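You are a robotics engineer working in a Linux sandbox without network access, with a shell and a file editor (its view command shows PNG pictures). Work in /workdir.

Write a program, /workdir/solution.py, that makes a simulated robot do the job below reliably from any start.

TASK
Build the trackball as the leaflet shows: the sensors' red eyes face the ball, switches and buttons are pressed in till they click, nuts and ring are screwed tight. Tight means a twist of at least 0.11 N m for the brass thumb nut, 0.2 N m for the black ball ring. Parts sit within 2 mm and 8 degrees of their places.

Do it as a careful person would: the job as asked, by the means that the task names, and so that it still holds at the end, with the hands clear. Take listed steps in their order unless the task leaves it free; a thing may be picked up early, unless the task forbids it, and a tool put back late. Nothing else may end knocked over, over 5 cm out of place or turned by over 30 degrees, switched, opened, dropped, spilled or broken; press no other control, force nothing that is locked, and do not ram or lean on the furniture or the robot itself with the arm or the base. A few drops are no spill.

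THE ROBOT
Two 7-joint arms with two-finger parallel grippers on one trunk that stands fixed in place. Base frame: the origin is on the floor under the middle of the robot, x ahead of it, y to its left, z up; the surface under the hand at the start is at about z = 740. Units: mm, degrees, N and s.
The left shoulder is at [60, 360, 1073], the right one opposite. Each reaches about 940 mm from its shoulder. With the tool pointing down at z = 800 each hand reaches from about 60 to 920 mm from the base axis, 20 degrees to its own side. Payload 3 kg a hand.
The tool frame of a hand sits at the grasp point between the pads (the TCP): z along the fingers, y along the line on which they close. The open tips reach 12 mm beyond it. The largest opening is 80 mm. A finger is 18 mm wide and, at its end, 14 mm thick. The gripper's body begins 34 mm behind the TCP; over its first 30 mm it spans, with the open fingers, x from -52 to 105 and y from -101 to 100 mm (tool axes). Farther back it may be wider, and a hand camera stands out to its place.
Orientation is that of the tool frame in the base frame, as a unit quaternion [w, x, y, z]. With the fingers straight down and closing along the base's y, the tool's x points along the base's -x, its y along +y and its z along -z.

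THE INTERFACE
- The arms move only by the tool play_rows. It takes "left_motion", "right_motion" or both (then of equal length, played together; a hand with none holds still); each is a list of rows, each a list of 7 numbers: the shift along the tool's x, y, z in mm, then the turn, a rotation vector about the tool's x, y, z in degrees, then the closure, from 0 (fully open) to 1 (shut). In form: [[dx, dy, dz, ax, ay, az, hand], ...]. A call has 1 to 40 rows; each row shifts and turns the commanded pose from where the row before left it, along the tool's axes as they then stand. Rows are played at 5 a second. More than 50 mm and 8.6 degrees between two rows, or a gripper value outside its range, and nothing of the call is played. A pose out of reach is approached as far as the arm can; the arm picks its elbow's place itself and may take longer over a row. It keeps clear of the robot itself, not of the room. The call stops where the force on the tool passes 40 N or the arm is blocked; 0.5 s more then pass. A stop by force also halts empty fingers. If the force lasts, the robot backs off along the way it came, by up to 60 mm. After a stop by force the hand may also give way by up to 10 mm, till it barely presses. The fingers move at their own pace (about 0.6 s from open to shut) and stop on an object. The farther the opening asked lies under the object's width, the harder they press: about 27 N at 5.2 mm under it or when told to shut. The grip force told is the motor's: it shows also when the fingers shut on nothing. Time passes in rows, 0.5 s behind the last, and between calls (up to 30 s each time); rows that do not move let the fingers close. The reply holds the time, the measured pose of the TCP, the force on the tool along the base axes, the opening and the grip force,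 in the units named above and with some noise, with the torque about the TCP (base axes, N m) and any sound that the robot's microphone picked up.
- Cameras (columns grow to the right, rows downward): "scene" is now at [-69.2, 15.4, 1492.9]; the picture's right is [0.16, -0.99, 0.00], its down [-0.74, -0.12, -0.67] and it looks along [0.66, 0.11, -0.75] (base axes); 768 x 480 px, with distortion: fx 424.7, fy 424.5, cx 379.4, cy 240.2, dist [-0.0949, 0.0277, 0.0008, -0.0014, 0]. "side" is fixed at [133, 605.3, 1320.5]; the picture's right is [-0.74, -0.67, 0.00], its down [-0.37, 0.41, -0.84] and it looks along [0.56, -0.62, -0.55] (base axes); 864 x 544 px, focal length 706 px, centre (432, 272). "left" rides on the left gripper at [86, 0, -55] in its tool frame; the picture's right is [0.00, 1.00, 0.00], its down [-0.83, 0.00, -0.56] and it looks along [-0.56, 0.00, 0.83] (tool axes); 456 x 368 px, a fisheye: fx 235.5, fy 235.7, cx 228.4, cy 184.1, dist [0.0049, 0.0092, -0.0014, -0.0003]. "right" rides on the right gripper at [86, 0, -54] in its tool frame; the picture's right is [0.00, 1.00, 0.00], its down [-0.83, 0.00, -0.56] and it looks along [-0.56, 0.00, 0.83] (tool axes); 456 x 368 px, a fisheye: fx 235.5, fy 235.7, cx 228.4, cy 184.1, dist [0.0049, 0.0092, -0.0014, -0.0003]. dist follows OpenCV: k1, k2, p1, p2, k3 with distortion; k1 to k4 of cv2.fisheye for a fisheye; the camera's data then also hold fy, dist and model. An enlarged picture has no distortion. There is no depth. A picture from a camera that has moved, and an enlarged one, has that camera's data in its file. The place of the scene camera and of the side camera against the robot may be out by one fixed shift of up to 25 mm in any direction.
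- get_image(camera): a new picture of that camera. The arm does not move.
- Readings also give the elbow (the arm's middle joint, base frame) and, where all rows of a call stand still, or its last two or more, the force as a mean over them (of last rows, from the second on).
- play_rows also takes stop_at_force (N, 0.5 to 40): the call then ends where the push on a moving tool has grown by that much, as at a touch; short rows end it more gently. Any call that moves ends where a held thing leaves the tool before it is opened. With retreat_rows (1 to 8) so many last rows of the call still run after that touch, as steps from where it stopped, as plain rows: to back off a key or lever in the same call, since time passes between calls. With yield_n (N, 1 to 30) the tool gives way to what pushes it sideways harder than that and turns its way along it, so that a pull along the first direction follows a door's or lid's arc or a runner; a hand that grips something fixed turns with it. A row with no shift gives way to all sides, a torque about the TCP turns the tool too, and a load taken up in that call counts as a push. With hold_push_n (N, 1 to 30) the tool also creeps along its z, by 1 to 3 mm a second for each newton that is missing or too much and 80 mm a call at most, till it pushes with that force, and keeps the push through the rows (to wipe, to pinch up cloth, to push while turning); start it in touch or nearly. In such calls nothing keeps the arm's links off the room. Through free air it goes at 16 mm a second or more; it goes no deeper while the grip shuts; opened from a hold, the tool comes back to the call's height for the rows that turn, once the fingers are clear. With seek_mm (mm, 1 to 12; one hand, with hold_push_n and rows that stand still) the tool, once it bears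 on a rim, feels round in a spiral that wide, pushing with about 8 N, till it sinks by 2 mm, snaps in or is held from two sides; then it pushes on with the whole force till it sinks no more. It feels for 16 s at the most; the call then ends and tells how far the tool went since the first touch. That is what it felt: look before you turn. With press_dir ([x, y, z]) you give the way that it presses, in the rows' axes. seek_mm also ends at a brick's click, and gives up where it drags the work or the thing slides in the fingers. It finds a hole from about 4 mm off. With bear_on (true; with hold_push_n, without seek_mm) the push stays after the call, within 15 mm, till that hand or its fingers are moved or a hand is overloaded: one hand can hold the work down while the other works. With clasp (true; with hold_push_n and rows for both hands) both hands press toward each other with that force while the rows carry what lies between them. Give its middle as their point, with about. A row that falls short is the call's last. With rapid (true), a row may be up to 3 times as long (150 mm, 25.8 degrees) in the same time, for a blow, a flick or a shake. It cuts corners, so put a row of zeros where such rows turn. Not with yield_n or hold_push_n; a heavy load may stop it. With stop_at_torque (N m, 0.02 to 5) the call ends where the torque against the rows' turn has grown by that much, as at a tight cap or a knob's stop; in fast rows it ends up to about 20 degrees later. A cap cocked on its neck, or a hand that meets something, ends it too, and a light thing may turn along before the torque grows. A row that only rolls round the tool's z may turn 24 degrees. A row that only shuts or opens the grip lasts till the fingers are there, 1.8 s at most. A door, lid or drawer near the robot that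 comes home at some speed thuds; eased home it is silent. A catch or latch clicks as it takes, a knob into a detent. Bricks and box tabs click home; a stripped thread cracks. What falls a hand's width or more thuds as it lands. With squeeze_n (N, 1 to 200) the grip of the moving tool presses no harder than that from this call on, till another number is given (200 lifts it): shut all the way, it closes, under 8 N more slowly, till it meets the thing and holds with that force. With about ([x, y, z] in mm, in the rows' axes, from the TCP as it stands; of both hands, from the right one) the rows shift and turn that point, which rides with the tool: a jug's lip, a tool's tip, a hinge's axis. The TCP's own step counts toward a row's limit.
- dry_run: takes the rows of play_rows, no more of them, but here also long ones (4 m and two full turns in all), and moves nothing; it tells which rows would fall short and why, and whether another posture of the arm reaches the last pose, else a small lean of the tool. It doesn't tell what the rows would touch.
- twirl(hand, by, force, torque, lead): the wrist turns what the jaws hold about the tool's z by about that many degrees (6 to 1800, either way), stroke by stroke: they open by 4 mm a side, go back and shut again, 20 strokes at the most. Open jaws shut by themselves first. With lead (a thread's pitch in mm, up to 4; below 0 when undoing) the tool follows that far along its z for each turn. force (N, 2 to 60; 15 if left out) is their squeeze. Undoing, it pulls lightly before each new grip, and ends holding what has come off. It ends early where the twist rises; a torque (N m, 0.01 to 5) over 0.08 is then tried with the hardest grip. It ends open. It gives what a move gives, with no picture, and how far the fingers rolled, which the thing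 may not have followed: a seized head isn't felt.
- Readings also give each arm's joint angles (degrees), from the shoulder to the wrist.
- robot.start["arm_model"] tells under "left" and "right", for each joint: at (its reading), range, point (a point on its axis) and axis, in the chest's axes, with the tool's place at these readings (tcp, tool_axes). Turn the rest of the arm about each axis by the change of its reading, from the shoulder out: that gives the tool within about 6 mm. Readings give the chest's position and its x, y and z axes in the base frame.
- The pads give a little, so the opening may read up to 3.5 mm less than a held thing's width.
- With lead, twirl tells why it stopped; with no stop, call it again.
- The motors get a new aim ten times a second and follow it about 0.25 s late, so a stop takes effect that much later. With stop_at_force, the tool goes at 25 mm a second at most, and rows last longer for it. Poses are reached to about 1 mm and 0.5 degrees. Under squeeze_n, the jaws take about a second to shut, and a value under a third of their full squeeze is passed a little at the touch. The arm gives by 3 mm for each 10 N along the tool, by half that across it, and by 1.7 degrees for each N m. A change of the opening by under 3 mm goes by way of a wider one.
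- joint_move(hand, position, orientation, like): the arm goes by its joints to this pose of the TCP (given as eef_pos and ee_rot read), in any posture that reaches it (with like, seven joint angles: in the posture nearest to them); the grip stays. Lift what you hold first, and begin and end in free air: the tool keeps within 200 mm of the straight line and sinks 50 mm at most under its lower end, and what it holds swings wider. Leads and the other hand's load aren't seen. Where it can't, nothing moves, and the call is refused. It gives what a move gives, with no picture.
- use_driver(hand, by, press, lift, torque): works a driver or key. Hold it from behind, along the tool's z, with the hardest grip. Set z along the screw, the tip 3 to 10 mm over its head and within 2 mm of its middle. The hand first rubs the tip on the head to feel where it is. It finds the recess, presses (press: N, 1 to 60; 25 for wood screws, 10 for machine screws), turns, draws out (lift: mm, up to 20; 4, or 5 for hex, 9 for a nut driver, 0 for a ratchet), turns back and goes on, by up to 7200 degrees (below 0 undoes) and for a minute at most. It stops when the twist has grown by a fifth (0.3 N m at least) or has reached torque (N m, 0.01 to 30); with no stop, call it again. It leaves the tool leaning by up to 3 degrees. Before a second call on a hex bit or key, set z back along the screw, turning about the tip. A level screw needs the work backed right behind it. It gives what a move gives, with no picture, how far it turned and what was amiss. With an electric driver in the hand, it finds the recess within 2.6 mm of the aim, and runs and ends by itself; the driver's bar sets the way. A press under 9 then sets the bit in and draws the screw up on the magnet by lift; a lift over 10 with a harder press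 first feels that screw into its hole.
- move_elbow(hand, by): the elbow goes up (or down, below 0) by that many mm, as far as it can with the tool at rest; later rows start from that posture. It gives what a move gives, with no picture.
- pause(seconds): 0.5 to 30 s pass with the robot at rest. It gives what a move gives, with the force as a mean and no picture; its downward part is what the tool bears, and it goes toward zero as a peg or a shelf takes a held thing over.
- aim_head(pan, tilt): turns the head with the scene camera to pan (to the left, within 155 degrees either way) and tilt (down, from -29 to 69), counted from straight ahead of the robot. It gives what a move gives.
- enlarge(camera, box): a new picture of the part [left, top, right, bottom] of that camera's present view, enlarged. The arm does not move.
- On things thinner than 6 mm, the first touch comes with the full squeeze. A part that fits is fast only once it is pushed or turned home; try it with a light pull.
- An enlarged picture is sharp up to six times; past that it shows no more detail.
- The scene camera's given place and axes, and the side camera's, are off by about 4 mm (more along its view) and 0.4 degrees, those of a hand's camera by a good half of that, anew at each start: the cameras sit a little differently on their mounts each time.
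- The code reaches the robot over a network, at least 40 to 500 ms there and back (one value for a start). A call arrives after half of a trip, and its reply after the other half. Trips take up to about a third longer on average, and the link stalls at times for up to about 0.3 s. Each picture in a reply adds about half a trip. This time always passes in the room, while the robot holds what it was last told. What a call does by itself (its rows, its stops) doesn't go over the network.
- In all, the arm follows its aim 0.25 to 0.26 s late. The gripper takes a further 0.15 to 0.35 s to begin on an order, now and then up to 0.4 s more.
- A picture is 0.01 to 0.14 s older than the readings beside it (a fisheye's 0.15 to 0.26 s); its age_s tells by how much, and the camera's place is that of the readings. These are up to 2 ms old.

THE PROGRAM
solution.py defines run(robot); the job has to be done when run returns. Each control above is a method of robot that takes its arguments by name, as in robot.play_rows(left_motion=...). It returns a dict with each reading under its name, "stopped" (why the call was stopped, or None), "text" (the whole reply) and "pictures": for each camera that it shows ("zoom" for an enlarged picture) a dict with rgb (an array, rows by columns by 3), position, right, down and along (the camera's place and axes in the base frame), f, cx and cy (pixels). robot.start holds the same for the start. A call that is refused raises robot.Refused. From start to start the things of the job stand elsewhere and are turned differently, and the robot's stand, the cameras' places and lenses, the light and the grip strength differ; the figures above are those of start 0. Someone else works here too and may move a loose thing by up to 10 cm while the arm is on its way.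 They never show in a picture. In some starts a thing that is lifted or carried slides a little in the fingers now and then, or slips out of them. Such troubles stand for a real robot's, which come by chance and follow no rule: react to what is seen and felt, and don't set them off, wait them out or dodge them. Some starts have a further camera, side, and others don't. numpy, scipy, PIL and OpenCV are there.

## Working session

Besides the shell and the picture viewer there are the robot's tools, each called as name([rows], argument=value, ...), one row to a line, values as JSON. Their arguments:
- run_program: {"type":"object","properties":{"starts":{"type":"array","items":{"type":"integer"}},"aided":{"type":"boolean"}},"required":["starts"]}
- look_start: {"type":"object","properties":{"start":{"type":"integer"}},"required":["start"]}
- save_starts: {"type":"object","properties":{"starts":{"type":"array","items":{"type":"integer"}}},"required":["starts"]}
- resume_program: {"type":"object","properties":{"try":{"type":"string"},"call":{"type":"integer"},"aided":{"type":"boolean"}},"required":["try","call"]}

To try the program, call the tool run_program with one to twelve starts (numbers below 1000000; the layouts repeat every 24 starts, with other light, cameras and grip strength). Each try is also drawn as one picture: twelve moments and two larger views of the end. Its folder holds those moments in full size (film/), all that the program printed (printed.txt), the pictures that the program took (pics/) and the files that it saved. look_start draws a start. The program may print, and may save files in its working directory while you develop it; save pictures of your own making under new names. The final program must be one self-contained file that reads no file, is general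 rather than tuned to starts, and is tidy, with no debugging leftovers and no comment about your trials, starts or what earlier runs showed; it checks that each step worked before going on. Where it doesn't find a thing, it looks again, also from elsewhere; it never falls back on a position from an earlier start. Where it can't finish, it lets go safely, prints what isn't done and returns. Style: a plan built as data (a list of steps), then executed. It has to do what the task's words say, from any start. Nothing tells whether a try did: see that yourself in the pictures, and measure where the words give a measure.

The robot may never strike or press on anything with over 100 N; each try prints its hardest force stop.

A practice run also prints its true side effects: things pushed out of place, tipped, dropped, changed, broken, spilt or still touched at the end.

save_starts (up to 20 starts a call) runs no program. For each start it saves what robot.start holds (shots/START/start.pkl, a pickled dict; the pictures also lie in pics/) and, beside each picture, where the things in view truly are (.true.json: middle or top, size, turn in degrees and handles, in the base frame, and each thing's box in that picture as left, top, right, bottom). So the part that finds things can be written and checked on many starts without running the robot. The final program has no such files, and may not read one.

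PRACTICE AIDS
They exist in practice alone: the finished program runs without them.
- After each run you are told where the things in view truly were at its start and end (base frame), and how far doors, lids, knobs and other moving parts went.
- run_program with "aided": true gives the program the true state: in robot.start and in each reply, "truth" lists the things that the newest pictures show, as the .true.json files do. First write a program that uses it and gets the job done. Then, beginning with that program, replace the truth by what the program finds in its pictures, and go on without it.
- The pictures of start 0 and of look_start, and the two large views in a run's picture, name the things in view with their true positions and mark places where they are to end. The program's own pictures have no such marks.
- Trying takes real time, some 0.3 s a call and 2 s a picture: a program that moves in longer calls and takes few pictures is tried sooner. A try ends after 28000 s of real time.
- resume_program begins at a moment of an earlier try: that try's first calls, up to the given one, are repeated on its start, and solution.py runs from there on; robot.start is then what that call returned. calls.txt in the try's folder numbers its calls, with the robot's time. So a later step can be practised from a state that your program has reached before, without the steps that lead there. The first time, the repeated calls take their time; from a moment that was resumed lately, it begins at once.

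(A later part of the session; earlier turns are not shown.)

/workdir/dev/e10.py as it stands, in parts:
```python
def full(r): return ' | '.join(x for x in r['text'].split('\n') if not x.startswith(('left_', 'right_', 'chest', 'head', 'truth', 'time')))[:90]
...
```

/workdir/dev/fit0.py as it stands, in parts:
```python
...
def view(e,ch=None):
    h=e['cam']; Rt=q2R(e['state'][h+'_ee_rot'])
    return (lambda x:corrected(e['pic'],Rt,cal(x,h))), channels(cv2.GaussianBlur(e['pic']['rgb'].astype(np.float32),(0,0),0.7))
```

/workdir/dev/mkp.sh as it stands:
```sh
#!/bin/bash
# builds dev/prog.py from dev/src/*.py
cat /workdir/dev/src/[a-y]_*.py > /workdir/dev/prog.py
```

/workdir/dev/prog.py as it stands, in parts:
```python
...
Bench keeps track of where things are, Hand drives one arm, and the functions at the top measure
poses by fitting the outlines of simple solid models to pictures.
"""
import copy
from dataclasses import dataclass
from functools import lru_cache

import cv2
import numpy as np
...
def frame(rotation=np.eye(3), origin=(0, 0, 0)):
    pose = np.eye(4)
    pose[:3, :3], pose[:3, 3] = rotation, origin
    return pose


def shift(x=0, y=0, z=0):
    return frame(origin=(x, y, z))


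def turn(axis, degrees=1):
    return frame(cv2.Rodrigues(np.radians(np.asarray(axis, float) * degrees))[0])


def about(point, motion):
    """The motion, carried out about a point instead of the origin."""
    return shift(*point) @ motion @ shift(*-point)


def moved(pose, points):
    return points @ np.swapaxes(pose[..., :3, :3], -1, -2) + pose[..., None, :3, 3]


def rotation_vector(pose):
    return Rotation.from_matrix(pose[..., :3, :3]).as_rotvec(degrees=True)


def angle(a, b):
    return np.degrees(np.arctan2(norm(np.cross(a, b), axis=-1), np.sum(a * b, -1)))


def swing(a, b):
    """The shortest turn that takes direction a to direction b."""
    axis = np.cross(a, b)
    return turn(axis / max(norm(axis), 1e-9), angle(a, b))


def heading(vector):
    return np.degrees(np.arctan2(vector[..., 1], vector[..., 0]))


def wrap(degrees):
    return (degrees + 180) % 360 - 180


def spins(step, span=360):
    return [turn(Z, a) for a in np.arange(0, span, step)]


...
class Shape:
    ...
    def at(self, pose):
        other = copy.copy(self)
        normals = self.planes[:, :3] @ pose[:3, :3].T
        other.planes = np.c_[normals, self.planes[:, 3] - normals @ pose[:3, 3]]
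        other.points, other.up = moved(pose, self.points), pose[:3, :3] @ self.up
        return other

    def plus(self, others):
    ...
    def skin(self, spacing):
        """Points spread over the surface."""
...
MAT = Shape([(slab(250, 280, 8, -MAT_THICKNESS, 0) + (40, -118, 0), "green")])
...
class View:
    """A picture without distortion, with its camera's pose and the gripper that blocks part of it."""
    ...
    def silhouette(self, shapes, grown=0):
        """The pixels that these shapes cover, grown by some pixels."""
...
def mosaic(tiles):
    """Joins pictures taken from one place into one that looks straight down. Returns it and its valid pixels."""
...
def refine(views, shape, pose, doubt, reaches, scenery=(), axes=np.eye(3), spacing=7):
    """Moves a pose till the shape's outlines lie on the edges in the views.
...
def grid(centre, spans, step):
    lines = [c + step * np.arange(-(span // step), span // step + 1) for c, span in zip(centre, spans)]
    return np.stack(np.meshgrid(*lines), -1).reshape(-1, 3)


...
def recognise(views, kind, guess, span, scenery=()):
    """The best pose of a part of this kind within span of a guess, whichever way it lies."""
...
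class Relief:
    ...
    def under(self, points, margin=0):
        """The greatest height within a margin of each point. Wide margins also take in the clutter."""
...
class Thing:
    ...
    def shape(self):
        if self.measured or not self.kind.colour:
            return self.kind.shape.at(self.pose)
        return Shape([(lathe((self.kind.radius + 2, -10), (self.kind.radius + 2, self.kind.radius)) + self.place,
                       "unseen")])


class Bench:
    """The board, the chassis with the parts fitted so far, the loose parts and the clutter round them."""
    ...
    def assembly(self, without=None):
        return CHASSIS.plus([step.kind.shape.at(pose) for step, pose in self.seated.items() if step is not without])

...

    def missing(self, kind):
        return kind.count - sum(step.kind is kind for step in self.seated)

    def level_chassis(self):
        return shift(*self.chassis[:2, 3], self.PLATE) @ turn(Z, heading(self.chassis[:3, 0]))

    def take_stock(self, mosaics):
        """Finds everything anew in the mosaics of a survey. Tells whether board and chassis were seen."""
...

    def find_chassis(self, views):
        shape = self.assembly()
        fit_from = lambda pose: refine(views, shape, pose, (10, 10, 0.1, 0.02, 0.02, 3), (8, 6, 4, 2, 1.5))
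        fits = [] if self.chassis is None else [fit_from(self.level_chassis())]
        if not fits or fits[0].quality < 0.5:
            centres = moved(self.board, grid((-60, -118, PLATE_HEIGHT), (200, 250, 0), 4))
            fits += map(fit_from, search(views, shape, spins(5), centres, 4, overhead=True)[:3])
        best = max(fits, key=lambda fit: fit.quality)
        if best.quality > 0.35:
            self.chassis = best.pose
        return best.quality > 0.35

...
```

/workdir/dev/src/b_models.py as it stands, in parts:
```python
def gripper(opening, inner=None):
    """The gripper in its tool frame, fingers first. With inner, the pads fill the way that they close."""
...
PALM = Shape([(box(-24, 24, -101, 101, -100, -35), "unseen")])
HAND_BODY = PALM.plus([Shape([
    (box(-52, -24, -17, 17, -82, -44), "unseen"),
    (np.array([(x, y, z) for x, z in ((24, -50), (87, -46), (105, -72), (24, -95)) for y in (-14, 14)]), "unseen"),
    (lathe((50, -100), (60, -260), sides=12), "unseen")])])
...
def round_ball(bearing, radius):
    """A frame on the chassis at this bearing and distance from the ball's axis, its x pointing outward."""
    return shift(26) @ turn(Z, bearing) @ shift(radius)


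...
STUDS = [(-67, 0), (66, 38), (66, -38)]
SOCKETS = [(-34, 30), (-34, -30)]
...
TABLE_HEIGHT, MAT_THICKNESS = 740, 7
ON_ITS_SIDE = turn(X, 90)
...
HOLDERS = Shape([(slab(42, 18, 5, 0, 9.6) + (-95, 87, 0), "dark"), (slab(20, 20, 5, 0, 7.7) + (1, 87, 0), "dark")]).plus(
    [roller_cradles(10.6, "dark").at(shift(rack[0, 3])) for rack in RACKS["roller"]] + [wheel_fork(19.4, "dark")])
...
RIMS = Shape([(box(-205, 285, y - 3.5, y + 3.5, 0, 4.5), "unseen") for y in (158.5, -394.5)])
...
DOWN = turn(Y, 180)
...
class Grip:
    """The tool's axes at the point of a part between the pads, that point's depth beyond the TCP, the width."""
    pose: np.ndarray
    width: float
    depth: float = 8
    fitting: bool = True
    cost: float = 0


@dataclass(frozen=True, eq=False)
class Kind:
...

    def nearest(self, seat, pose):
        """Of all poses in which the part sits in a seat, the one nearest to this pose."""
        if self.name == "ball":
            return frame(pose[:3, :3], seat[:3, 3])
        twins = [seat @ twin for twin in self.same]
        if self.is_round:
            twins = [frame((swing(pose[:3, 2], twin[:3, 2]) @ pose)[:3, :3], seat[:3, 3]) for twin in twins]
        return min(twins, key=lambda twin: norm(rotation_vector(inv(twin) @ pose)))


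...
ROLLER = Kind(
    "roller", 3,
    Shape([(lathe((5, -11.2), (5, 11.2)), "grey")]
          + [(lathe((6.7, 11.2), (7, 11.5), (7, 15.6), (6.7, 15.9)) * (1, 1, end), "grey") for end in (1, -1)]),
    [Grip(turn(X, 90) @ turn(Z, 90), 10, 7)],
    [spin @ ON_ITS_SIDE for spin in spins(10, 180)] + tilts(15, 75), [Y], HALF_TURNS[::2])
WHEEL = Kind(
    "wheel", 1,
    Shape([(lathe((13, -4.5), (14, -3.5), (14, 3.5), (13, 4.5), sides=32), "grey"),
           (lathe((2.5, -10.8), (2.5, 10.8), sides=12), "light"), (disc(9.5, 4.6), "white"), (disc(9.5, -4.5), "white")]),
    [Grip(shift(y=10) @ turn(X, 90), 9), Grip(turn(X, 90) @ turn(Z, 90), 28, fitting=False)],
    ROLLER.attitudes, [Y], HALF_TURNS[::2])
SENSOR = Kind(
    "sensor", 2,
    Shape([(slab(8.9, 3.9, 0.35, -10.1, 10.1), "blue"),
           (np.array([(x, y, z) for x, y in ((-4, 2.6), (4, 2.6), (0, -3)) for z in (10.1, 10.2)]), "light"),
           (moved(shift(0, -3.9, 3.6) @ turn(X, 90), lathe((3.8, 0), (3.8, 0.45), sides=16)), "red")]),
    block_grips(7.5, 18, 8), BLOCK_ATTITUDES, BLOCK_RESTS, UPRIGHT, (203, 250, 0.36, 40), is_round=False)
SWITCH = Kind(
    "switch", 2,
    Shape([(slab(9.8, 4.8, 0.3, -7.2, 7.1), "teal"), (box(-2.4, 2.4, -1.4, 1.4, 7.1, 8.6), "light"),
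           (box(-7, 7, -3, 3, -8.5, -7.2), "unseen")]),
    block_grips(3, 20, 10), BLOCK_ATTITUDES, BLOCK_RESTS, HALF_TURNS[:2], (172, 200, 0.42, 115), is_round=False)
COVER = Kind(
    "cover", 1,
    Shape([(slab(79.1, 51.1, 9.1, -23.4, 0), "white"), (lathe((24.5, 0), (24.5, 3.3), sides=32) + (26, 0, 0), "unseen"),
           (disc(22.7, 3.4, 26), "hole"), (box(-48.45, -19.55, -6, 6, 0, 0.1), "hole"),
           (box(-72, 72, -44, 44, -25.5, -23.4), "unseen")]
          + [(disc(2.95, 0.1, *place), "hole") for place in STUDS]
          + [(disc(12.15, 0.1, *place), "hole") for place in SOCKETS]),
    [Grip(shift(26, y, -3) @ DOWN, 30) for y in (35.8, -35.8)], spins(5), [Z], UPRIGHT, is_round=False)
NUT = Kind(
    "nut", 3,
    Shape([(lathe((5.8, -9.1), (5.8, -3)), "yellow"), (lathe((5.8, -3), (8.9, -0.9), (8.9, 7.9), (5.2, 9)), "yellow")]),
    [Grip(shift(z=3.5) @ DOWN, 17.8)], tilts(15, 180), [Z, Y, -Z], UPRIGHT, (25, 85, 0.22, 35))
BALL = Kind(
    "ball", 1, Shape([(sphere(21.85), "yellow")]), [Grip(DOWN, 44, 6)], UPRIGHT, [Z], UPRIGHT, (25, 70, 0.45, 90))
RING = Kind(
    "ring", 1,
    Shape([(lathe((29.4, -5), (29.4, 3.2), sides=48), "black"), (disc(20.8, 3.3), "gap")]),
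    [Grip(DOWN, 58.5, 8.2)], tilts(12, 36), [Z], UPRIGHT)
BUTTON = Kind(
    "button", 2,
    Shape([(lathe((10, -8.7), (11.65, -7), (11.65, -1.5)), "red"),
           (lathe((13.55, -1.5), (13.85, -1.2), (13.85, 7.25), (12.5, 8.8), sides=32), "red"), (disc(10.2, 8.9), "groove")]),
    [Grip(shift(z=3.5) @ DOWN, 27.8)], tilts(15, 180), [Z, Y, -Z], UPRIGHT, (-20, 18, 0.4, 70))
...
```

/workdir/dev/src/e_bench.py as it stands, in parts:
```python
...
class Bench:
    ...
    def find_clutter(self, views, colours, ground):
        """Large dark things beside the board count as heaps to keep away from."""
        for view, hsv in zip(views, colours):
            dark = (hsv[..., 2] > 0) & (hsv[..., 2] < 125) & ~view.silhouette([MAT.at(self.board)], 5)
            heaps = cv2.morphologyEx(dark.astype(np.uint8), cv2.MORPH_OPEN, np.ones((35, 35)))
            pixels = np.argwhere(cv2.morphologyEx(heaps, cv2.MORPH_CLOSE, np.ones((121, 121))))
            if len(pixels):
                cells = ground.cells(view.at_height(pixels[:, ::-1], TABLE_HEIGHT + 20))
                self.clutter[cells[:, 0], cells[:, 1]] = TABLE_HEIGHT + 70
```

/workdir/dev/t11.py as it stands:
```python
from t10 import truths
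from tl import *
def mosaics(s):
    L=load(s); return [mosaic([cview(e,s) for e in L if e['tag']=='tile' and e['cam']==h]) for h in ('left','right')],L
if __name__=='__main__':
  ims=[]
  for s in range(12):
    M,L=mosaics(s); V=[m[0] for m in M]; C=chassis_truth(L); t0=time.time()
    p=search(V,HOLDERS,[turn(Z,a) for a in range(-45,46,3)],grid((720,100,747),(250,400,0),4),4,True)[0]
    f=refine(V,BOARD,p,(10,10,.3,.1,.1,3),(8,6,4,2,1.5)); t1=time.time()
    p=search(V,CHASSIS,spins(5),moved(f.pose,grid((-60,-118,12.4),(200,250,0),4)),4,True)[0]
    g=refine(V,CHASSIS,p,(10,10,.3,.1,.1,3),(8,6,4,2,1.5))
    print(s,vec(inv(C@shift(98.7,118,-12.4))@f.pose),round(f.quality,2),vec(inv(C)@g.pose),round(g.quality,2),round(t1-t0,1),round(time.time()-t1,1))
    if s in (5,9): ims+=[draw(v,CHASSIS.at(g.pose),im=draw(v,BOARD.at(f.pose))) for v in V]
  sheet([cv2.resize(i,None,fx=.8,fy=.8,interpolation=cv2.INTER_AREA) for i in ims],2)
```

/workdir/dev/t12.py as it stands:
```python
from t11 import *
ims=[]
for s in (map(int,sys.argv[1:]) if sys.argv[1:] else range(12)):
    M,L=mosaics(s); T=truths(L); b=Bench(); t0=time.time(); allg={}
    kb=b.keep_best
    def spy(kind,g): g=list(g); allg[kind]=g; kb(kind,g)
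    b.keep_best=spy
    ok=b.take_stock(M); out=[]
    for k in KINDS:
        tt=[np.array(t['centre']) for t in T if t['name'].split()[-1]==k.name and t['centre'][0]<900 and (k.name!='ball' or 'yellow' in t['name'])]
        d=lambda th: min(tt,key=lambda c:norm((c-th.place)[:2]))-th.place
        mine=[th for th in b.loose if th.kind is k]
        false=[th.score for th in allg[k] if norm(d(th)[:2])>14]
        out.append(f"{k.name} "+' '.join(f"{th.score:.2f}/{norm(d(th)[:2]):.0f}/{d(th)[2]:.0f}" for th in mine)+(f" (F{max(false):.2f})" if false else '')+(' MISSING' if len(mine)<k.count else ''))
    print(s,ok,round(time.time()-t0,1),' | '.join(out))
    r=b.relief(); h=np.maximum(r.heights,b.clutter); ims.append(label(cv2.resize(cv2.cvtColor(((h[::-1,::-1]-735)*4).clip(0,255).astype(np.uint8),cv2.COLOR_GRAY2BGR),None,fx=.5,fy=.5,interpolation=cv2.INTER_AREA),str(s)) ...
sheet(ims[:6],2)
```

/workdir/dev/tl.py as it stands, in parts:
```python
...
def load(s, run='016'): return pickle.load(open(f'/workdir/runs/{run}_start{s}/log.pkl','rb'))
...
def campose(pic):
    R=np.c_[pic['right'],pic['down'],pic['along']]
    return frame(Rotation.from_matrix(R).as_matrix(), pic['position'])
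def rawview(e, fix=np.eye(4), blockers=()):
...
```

View /tmp/m.png

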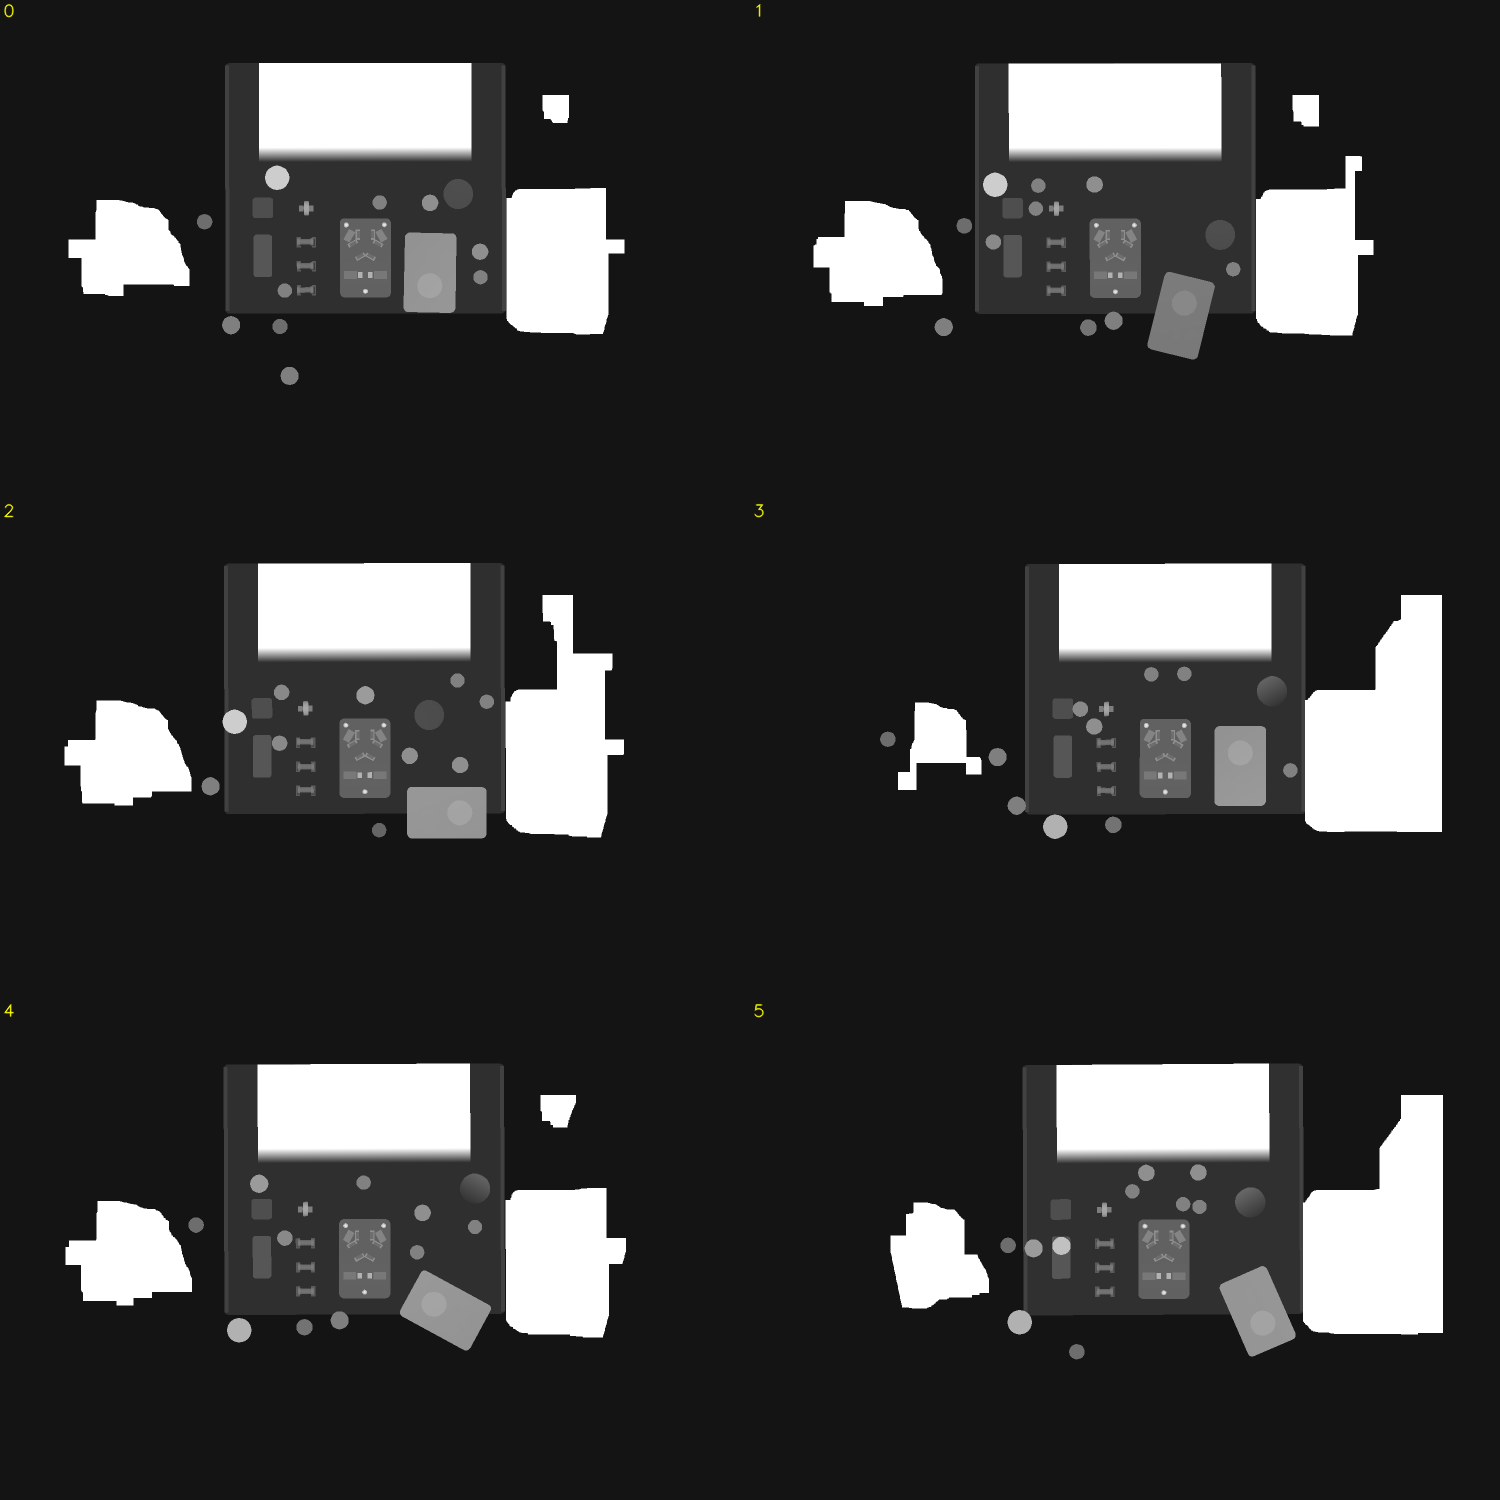

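```bash
cd /workdir/dev; python - <<'E'
p='src/e_bench.py'; s=open(p).read()
s=s.replace('''"""Large dark things beside''','''"""Large dark or coloured things beside''')
s=s.replace('''            dark = (hsv[..., 2] > 0) & (hsv[..., 2] < 125) & ~view.silhouette([MAT.at(self.board)], 5)
            heaps = cv2.morphologyEx(dark.astype(np.uint8), cv2.MORPH_OPEN, np.ones((35, 35)))
''','''            _, saturation, value = np.moveaxis(hsv, 2, 0)
            odd = (value > 0) & ((value < 105) | (saturation > 0.3)) & ~view.silhouette([MAT.at(self.board)], 5)
            heaps = cv2.morphologyEx(odd.astype(np.uint8), cv2.MORPH_OPEN, np.ones((47, 47)))
''')
open(p,'w').write(s)
E
./mkp.sh; python t12.py | cut -c1-330
```

```text
0 True 10.1 cover 0.93/1/-10 | ball 0.81/2/5 (F0.56) | ring 0.89/2/1 | button 0.98/2/-2 0.90/1/-2 (F0.52) | sensor 0.77/3/-0 0.63/4/-0 | switch 0.84/2/-0 0.81/2/-0 (F0.40) | nut 0.99/2/0 0.99/3/0 0.78/4/0 (F0.68) | wheel 0.93/2/0 | roller 0.86/2/0 0.86/2/0 0.80/2/0
1 True 8.7 cover 0.68/2/-5 | ball 0.78/4/5 (F0.55) | ring 0.91/1/1 (F0.42) | button 0.92/0/-2 0.84/0/3 (F0.52) | sensor 0.80/2/-0 0.53/4/-0 | switch 0.86/2/-1 0.83/1/-0 (F0.59) | nut 0.99/1/0 0.87/2/0 0.81/3/0 (F0.40) | wheel 0.87/1/0 | roller 0.85/1/0 0.84/1/0 0.77/1/0
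2 True 7.6 cover 0.99/0/-11 | ball 0.87/4/5 (F0.52) | ring 0.93/3/1 | button 0.94/1/-2 0.70/1/-2 (F0.56) | sensor 0.65/3/-0 0.61/4/-0 | switch 0.78/3/-1 0.68/3/-1 (F0.38) | nut 0.87/3/0 0.87/1/0 0.81/4/0 (F0.33) | wheel 0.91/1/0 | roller 0.85/2/0 0.74/2/0 0.52/0/0
3 True 7.9 cover 0.98/1/-11 (F0.18) | ball 0.96/1/5 (F0.54) | ring 0.59/2/1 (F0.25) | button 0.98/1/-2 0.93/0/-2 (F0.52) | sensor 0.88/2/-0 0.88/0/-1 | switch 0.85/1/-1 0.78/388/6 (F0.78) | nut 0.92/3/0 0.78/3/0 0.75/2/0 (F0.55) | wheel 0.88/2/0 | roller 0.81/0/0 0.79/1/0 0.75/0/0
4 True 7.8 cover 0.99/1/-11 (F0.26) | ball 1.00/2/5 (F0.52) | ring 0.58/2/1 (F0.41) | button 0.86/2/1 0.75/1/-2 (F0.58) | sensor 0.84/0/-0 0.83/3/-0 | switch 0.91/1/-1 0.72/2/-0 (F0.40) | nut 0.94/2/0 0.90/2/0 0.70/3/0 (F0.45) | wheel 0.87/1/0 | roller 0.85/1/0 0.76/1/0 0.72/0/0
5 True 7.9 cover 0.99/1/-10 (F0.23) | ball 1.01/1/5 (F0.49) | ring 0.73/3/0 (F0.19) | button 0.87/1/-0 0.81/3/-10 (F0.57) | sensor 0.83/3/-0 0.80/4/-0 | switch 0.81/0/-0 0.66/5/-0 (F0.53) | nut 0.82/3/0 0.81/4/0 0.76/5/0 (F0.42) | wheel 0.88/3/0 | roller 0.74/2/0 0.72/3/0 0.68/3/0
6 True 7.7 cover 0.99/1/-11 (F0.25) | ball 0.93/2/5 (F0.54) | ring 0.89/2/0 (F0.28) | button 0.87/0/-2 0.72/0/-2 (F0.55) | sensor 0.72/3/-0 0.65/3/-0 | switch 0.76/3/-1 0.75/324/6 (F0.75) | nut 0.96/3/0 0.75/5/0 0.73/3/0 (F0.48) | wheel 0.88/3/0 | roller 0.76/1/0 0.73/0/0 0.66/1/0
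7 True 7.5 cover 0.87/2/-11 (F0.32) | ball 0.90/3/5 (F0.44) | ring 0.92/2/0 (F0.34) | button 1.01/1/3 0.97/1/-2 | sensor 0.94/2/-0 0.73/3/-0 (F0.55) | switch 0.85/1/-0 0.73/3/-1 (F0.29) | nut 0.92/3/0 0.79/4/0 0.76/4/0 (F0.73) | wheel 0.67/1/0 | roller 0.91/1/0 0.89/1/0 0.76/1/0
8 True 7.4 cover 0.99/1/-10 (F0.20) | ball 0.90/2/4 (F0.51) | ring 0.95/1/0 (F0.26) | button 0.96/1/1 0.78/2/-2 (F0.62) | sensor 0.93/1/-0 0.84/4/-6 | switch 0.82/2/-1 0.78/3/-0 (F0.76) | nut 0.85/1/0 0.84/1/0 0.79/2/0 (F0.44) | wheel 0.92/1/0 | roller 0.81/1/0 0.81/1/0 0.81/1/0
9 True 7.9 cover 0.72/2/-10 (F0.28) | ball 0.89/4/5 (F0.49) | ring 0.95/1/0 (F0.24) | button 0.96/4/2 0.66/4/-1 | sensor 0.75/3/-0 0.53/6/-0 | switch 0.81/2/-0 0.68/3/-0 (F0.59) | nut 0.97/2/0 0.86/3/0 0.71/194/7 (F0.71) | wheel 0.67/2/0 | roller 0.73/1/0 0.56/1/0 0.52/0/0
10 True 8.4 cover 0.95/2/-11 (F0.22) | ball 0.85/3/5 (F0.54) | ring 0.88/2/0 (F0.21) | button 0.94/1/-2 0.84/1/-2 (F0.60) | sensor 0.60/4/-0 0.57/3/-0 | switch 0.87/2/-1 0.80/1/-0 (F0.50) | nut 0.97/4/0 0.88/6/0 0.81/4/0 (F0.46) | wheel 0.86/3/0 | roller 0.73/1/0 0.71/1/0 0.67/1/0
11 True 7.8 cover 0.99/1/-10 (F0.21) | ball 0.91/2/5 (F0.55) | ring 0.94/1/1 (F0.30) | button 0.94/1/-2 0.89/0/-2 (F0.50) | sensor 0.84/2/-0 0.80/1/-0 | switch 0.86/3/-1 0.81/1/3 (F0.75) | nut 0.93/2/0 0.92/3/0 0.83/3/0 (F0.52) | wheel 0.86/1/0 | roller 0.88/1/0 0.79/1/0 0.77/1/0
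```

```bash
cd /workdir/dev; python - <<'E'
p='src/e_bench.py'; s=open(p).read()
s=s.replace('''            odd = (value > 0) & ((value < 105) | (saturation > 0.3)) & ~view.silhouette([MAT.at(self.board)], 5)
            heaps = cv2.morphologyEx(odd.astype(np.uint8), cv2.MORPH_OPEN, np.ones((47, 47)))
''','''            odd = ((value < 105) | (saturation > 0.3)) & ~view.silhouette([MAT.at(self.board)], 5)
            heaps = cv2.morphologyEx(odd.astype(np.uint8), cv2.MORPH_OPEN, np.ones((47, 47))) * (value > 0)
            heaps = cv2.morphologyEx(heaps, cv2.MORPH_OPEN, np.ones((11, 11)))
''')
open(p,'w').write(s)
E
./mkp.sh; python t12.py | sed 's/|.*| button/button/; s/| wheel.*//'
```

```text
0 True 9.7 cover 0.93/1/-10 button 0.98/2/-2 0.90/1/-2 (F0.52) | sensor 0.77/3/-0 0.63/4/-0 | switch 0.84/2/-0 0.81/2/-0 (F0.32) | nut 0.99/2/0 0.99/3/0 0.78/4/0 (F0.39) 
1 True 7.5 cover 0.68/2/-5 button 0.92/0/-2 0.84/0/3 (F0.52) | sensor 0.80/2/-0 0.53/4/-0 | switch 0.86/2/-1 0.83/1/-0 (F0.35) | nut 0.99/1/0 0.87/2/0 0.81/3/0 (F0.40) 
2 True 9.1 cover 0.99/0/-11 button 0.94/1/-2 0.70/1/-2 (F0.56) | sensor 0.65/3/-0 0.61/4/-0 | switch 0.78/3/-1 0.68/3/-1 (F0.31) | nut 0.87/3/0 0.87/1/0 0.81/4/0 (F0.33) 
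3 True 7.9 cover 0.98/1/-11 (F0.18) button 0.98/1/-2 0.93/0/-2 (F0.52) | sensor 0.88/2/-0 0.88/0/-1 | switch 0.85/1/-1 0.67/1/-0 (F0.39) | nut 0.92/3/0 0.78/3/0 0.75/2/0 (F0.55) 
4 True 7.5 cover 0.99/1/-11 (F0.26) button 0.86/2/1 0.75/1/-2 (F0.58) | sensor 0.84/0/-0 0.83/3/-0 | switch 0.91/1/-1 0.72/2/-0 (F0.31) | nut 0.94/2/0 0.90/2/0 0.70/3/0 (F0.45) 
5 True 8.2 cover 0.99/1/-10 (F0.23) button 0.87/1/-0 0.81/3/-10 (F0.57) | sensor 0.83/3/-0 0.80/4/-0 | switch 0.81/0/-0 0.66/5/-0 (F0.35) | nut 0.82/3/0 0.81/4/0 0.76/5/0 (F0.42) 
6 True 8.5 cover 0.99/1/-11 (F0.25) button 0.87/0/-2 0.72/0/-2 (F0.55) | sensor 0.72/3/-0 0.65/3/-0 | switch 0.76/3/-1 0.68/7/-1 (F0.38) | nut 0.96/3/0 0.75/5/0 0.73/3/0 (F0.48) 
7 True 8.0 cover 0.87/2/-11 (F0.32) button 1.01/1/3 0.97/1/-2 | sensor 0.94/2/-0 0.73/3/-0 (F0.55) | switch 0.85/1/-0 0.73/3/-1 (F0.29) | nut 0.92/3/0 0.79/4/0 0.76/4/0 (F0.73) 
8 True 8.6 cover 0.99/1/-10 (F0.20) button 0.96/1/1 0.78/2/-2 (F0.62) | sensor 0.93/1/-0 0.84/4/-6 | switch 0.82/2/-1 0.78/3/-0 (F0.76) | nut 0.85/1/0 0.84/1/0 0.79/2/0 (F0.44) 
9 True 8.3 cover 0.72/2/-10 (F0.28) button 0.96/4/2 0.66/4/-1 | sensor 0.75/3/-0 0.53/6/-0 | switch 0.81/2/-0 0.68/3/-0 (F0.59) | nut 0.97/2/0 0.86/3/0 0.69/9/0 (F0.60) 
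10 True 8.5 cover 0.95/2/-11 (F0.22) button 0.94/1/-2 0.84/1/-2 (F0.60) | sensor 0.60/4/-0 0.57/3/-0 | switch 0.87/2/-1 0.80/1/-0 (F0.50) | nut 0.97/4/0 0.88/6/0 0.81/4/0 (F0.46) 
11 True 8.6 cover 0.99/1/-10 (F0.21) button 0.94/1/-2 0.89/0/-2 (F0.50) | sensor 0.84/2/-0 0.80/1/-0 | switch 0.86/3/-1 0.81/1/3 (F0.37) | nut 0.93/2/0 0.92/3/0 0.83/3/0 (F0.52) 
```

```bash
cd /workdir/dev; python - <<'E'
p='src/a_geom.py'; s=open(p).read()
s=s.replace('''def wrap(degrees):''','''def unit(vector):
    return vector / max(norm(vector), 1e-9)


def wrap(degrees):''')
s=s.replace('''    axis = np.cross(a, b)
    return turn(axis / max(norm(axis), 1e-9), angle(a, b))''','''    return turn(unit(np.cross(a, b)), angle(a, b))''')
s=s.replace('import copy\n','import copy\nfrom collections import Counter\n')
open(p,'w').write(s)
p='src/b_models.py'; s=open(p).read()
s=s.replace('''    cost: float = 0
''','''    cost: float = 0
    lean: float = 180
''')
s=s.replace('''    """The tool's axes at the point of a part between the pads, that point's depth beyond the TCP, the width."""
    pose: np.ndarray
    width: float
    depth: float = 8
    fitting: bool = True
    cost: float = 0
    lean: float = 180
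''','''    pose: np.ndarray       # the tool's axes at the point of the part that lies between the pads
    width: float
    depth: float = 8       # how far beyond the TCP that point lies
    fitting: bool = True   # whether the part can be fitted in this grip
    lean: float = 180      # how far the tool may swing about the line on which it closes
    cost: float = 0
''')
s=s.replace('[Grip(turn(X, 90) @ turn(Z, 90), 10, 7)]','[Grip(turn(X, 90) @ turn(Z, 90), 10, 7, lean=0)]')
s=s.replace('[Grip(shift(y=10) @ turn(X, 90), 9), ','[Grip(shift(y=10) @ turn(X, 90), 9, lean=0), ')
s=s.replace('[Grip(shift(26, y, -3) @ DOWN, 30) for','[Grip(shift(26, y, -3) @ DOWN, 30, lean=12) for')
s=s.replace('[Grip(DOWN, 58.5, 8.2)]','[Grip(DOWN, 58.5, 8.2, lean=36)]')
s=s.replace('''    def nearest(self, seat, pose):''','''    def squared(self, pose):
        """The same pose, with a round part rolled so that its y points as high as it can."""
        if self.name == "ball":
            return shift(*pose[:3, 3])
        return pose @ turn(Z, heading(pose[2]) - 90) if self.is_round else pose

    def nearest(self, seat, pose):''')
open(p,'w').write(s)
E
cat > src/d_hand.py <<'E'


# ---------------------------------------------------------------- one arm

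class Setback(Exception):
    """Something did not go as planned; the message tells what was seen or felt."""


def tool_yaw(pose):
    upright = pose @ DOWN
    return np.degrees(np.arctan2(upright[..., 1, 0] - upright[..., 0, 1], upright[..., 0, 0] + upright[..., 1, 1]))


def tool_tilt(pose):
    return angle(pose[..., :3, 2], -Z)


class Hand:
    """An arm with its gripper and the camera on it."""
    WINDING = 150    # how far the wrist is wound either way from the middle of its range

    def __init__(self, robot, side):
        self.robot, self.side = robot, side
        self.sign = 1 if side == "left" else -1
        self.shoulder = np.array([60, 360 * self.sign, 1073])
        self.reply, self.lens = robot.start, robot.start["pictures"][side]
        axes = Rotation.from_matrix(np.c_[self.lens["right"], self.lens["down"], self.lens["along"]])
        self.mount = inv(self.pose) @ frame(axes.as_matrix(), self.lens["position"])
        self.calibrated = self.clicked = False
        self.aim, self.opening = self.pose, self.width
        self.load = self.hold = None    # the thing in the fingers and its pose in the tool frame

    @property
    def pose(self):
        w, *vector = self.reply[f"{self.side}_ee_rot"]
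        return frame(Rotation.from_quat([*vector, w]).as_matrix(), self.reply[f"{self.side}_eef_pos"])

    @property
    def width(self):
        return float(np.clip(self.reply[f"{self.side}_width"], 0, 80))

    def middle_yaw(self, pose):
        return heading(pose[..., :3, 3] - self.shoulder) - 45 * self.sign

    def winding(self, pose):
        return wrap(tool_yaw(pose) - self.middle_yaw(pose))

    def stretch(self, pose):
        """The distance from shoulder to wrist."""
        along = pose[..., :3, 2]
        wrist = pose[..., :3, 3] - 207 * along - self.shoulder
        return np.hypot(np.sum(wrist * along, -1), norm(np.cross(wrist, along), axis=-1) - 88)

    def reaches(self, pose):
        """Whether the pose is within the arm's range, short of where the other hand waits."""
        return ((abs(self.stretch(pose) - 505) < 200) & (abs(self.winding(pose)) <= self.WINDING)
                & (pose[..., 1, 3] * self.sign > -200))

    def path(self, start, end, step=40, sweep=7):
        """The poses from start to end, with the wrist going round the way that its range allows."""
        a, b = (np.r_[pose[:3, 3], rotation_vector(swing(-Z, pose[:3, 2])), self.middle_yaw(pose) + self.winding(pose)]
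                for pose in (start, end))
        count = int(max(norm((b - a)[:3]) / step, norm((b - a)[3:]) / sweep)) + 1
        return [shift(*v[:3]) @ turn(v[3:6]) @ turn(Z, v[6]) @ DOWN for v in np.linspace(a, b, count + 1)[1:]]

    def rows(self, poses):
        changes = inv([self.aim, *poses[:-1]]) @ poses
        return np.c_[changes[:, :3, 3], rotation_vector(changes), np.full(len(poses), 1 - self.opening / 80)].tolist()

    def play(self, rows, aim, **options):
        """Plays rows that lead to an aim. Returns why they were stopped, if they were."""
        try:
            for first in range(0, len(rows), 40):
                self.reply = self.robot.play_rows(**{f"{self.side}_motion": rows[first:first + 40]}, **options)
                self.clicked |= "snap" in self.reply["text"]
                if self.reply["stopped"]:
                    break
        except self.robot.Refused as refusal:
            self.aim = self.pose
            raise Setback(f"a move was refused: {refusal}")
        miss = inv(aim) @ self.pose
        far = self.reply["stopped"] or max(*abs(miss[:3, 3]), *abs(rotation_vector(miss))) > 1.2
        self.aim = self.pose if far else aim @ shift(*0.3 * miss[:3, 3]) @ turn(rotation_vector(miss), 0.3)
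        return self.reply["stopped"]

    def move(self, *goals, step=40, rest=0, **options):
        poses = [pose for start, end in zip([self.aim, *goals], goals) for pose in self.path(start, end, step)]
        return self.play(self.rows(poses + poses[-1:] * rest), goals[-1], **options)

    def go(self, *goals, **options):
        """A move on which nothing should be met."""
        for way in (goals, goals[-1:]):
            stop = self.move(*way, **options)
            if stop:
                raise Setback(f"the {self.side} hand was stopped: {stop}")
            miss = inv(goals[-1]) @ self.pose
            if max(norm(miss[:3, 3]), norm(rotation_vector(miss))) < 3:
                return
        raise Setback(f"the {self.side} hand fell short of its aim")

    def lift(self, height, **options):
        self.go(shift(z=min(height, 6)) @ self.aim, shift(z=min(height, 16)) @ self.aim, shift(z=height) @ self.aim,
                **options)

    def roll(self, degrees, rate=22.5, **options):
        """Turns about the tool's z, clockwise from above."""
        count = int(abs(degrees) / rate) + 1
        rows = [[0, 0, 0, 0, 0, float(degrees / count), 1 - self.opening / 80]] * count
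        return self.play(rows, self.aim @ turn(Z, degrees), **options)

    def set_fingers(self, opening, squeeze=200):
        self.opening = float(min(opening, 80))
        self.play([[0, 0, 0, 0, 0, 0, 1 - self.opening / 80]], self.aim, squeeze_n=squeeze)

    def let_go(self, slack):
        self.load = self.hold = None
        self.set_fingers(self.width + slack)

    def can_get_to(self, goals):
        """Asks the robot whether the arm can follow a way, which the simple test of range can't tell for a steep lean."""
        poses = [pose for start, end in zip([self.aim, *goals], goals) for pose in self.path(start, end, 80, 20)]
        reply = self.robot.dry_run(**{f"{self.side}_motion": self.rows(poses)[:40]})
        return "short" not in reply["text"].replace("none", "")

    def look(self, point, radius):
        """An enlarged picture of what lies within a radius of a point."""
        camera, lens = self.pose @ self.mount, self.lens
        local, size = (point - camera[:3, 3]) @ camera[:3, :3], np.array(lens["rgb"].shape[1::-1])
        half = np.clip(lens["f"] * np.arctan(radius / norm(local)), 40, 130) * size / size[0]
        middle = (lens["cx"], lens["cy"]) + lens["f"] * np.radians(angle(local, Z)) * unit(local[:2])
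        middle = middle.clip(half, size - half)
        corners = [int(value) for value in (*middle - half, *middle + half)]
        picture = self.robot.enlarge(camera=self.side, box=corners)["pictures"]["zoom"]
        blockers = [gripper(self.width).plus([PALM]).at(self.pose)]
        return View(picture["rgb"], camera, picture["f"], (picture["cx"] - 0.5, picture["cy"] - 0.5), blockers)

    def calibrate(self):
        """Finds how the camera truly sits, from where it sees its own open fingers."""
        seen, mount = self.look(self.pose[:3, 3], 57), self.mount
        fit = refine([View(seen.rgb, mount, seen.focal, seen.centre)], gripper(self.width).at(inv(mount)), mount,
                     (2.5, 2.5, 5, 0.15, 0.15, 0.2), (6, 4, 3, 2, 1, 0.6, 0.6), axes=mount[:3, :3], spacing=4)
        if fit.quality > 0.6:
            self.mount, self.calibrated = mount @ inv(fit.pose) @ mount, True
E
cat > src/f_planner.py <<'E'


# ---------------------------------------------------------------- choosing grips and paths

BODY_POINTS = HAND_BODY.skin(8)


@lru_cache(maxsize=None)
def finger_points(opening, inner=None):
    return gripper(opening, inner).skin(2.5)


def raised(pose, level):
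    return shift(z=max(level - pose[2, 3], 0)) @ pose


@dataclass
class Grasp:
    hand: Hand
    pose: np.ndarray
    width: float
    opening: float
    direct: bool    # whether the part can go straight to its seat in it
    cost: float


class Planner:
    def __init__(self, bench, hands):
        self.bench, self.hands = bench, hands

    def route(self, hand, goal):
        """Waypoints to a goal: up, across as low as is safe, and down."""
        level = hand.aim[2, 3]
        if self.bench.chassis is not None:
            points = [BODY_POINTS, *(finger_points(round(width)) for width in (hand.width, hand.opening))]
            if hand.load:
                points.append(moved(hand.hold, hand.load.kind.shape.skin(6)))
            across = np.array([hand.aim, *hand.path(hand.aim, goal, 12)])
            level = max(across[:, 2, 3] - self.bench.relief().room(across, np.vstack(points), 10)) + 10
        return [raised(hand.aim, level), raised(goal, level), goal]

    def viewpoint(self, hand, point, height, bearing, subject=None):
        """A free pose from which the camera sees a point, as nearly as may be from a bearing."""
        relief, back = self.bench.relief(subject), unit(np.cross(point - hand.shoulder, Z))
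        poses = np.array([shift(*point) @ turn(back, lean) @ spin @ shift(z=height) @ DOWN
                          for lean in (0, 8, 16, 24, 32, 40) for spin in spins(10)])
        sights = (poses @ hand.mount)[:, :3, 3] - point
        lines = point + np.linspace(0.12, 0.6, 12)[:, None, None] * sights
        cost = (angle(sights, (turn(Z, bearing) @ turn(Y, 32))[:3, 2]) + 0.4 * tool_tilt(poses)
                + 40 * (lines[..., 2] < relief.under(lines)).any(0))
        room = np.minimum(relief.room(poses, BODY_POINTS, 10), relief.room(poses, finger_points(60), 10))
        usable = hand.reaches(poses) & (room > 5)
        if not usable.any():
            raise Setback("no place to look from is free and within reach")
        return poses[usable][cost[usable].argmin()]

    def seating(self, hand, step, hold, width):
        """The best tool pose for bringing a held part to its seat, or None."""
        chassis, relief = self.bench.level_chassis(), self.bench.relief(step)
        poses = np.array([step.kind.nearest(chassis @ step.seat, chassis @ spin @ DOWN @ hold) @ inv(hold)
                          for spin in spins(15)])
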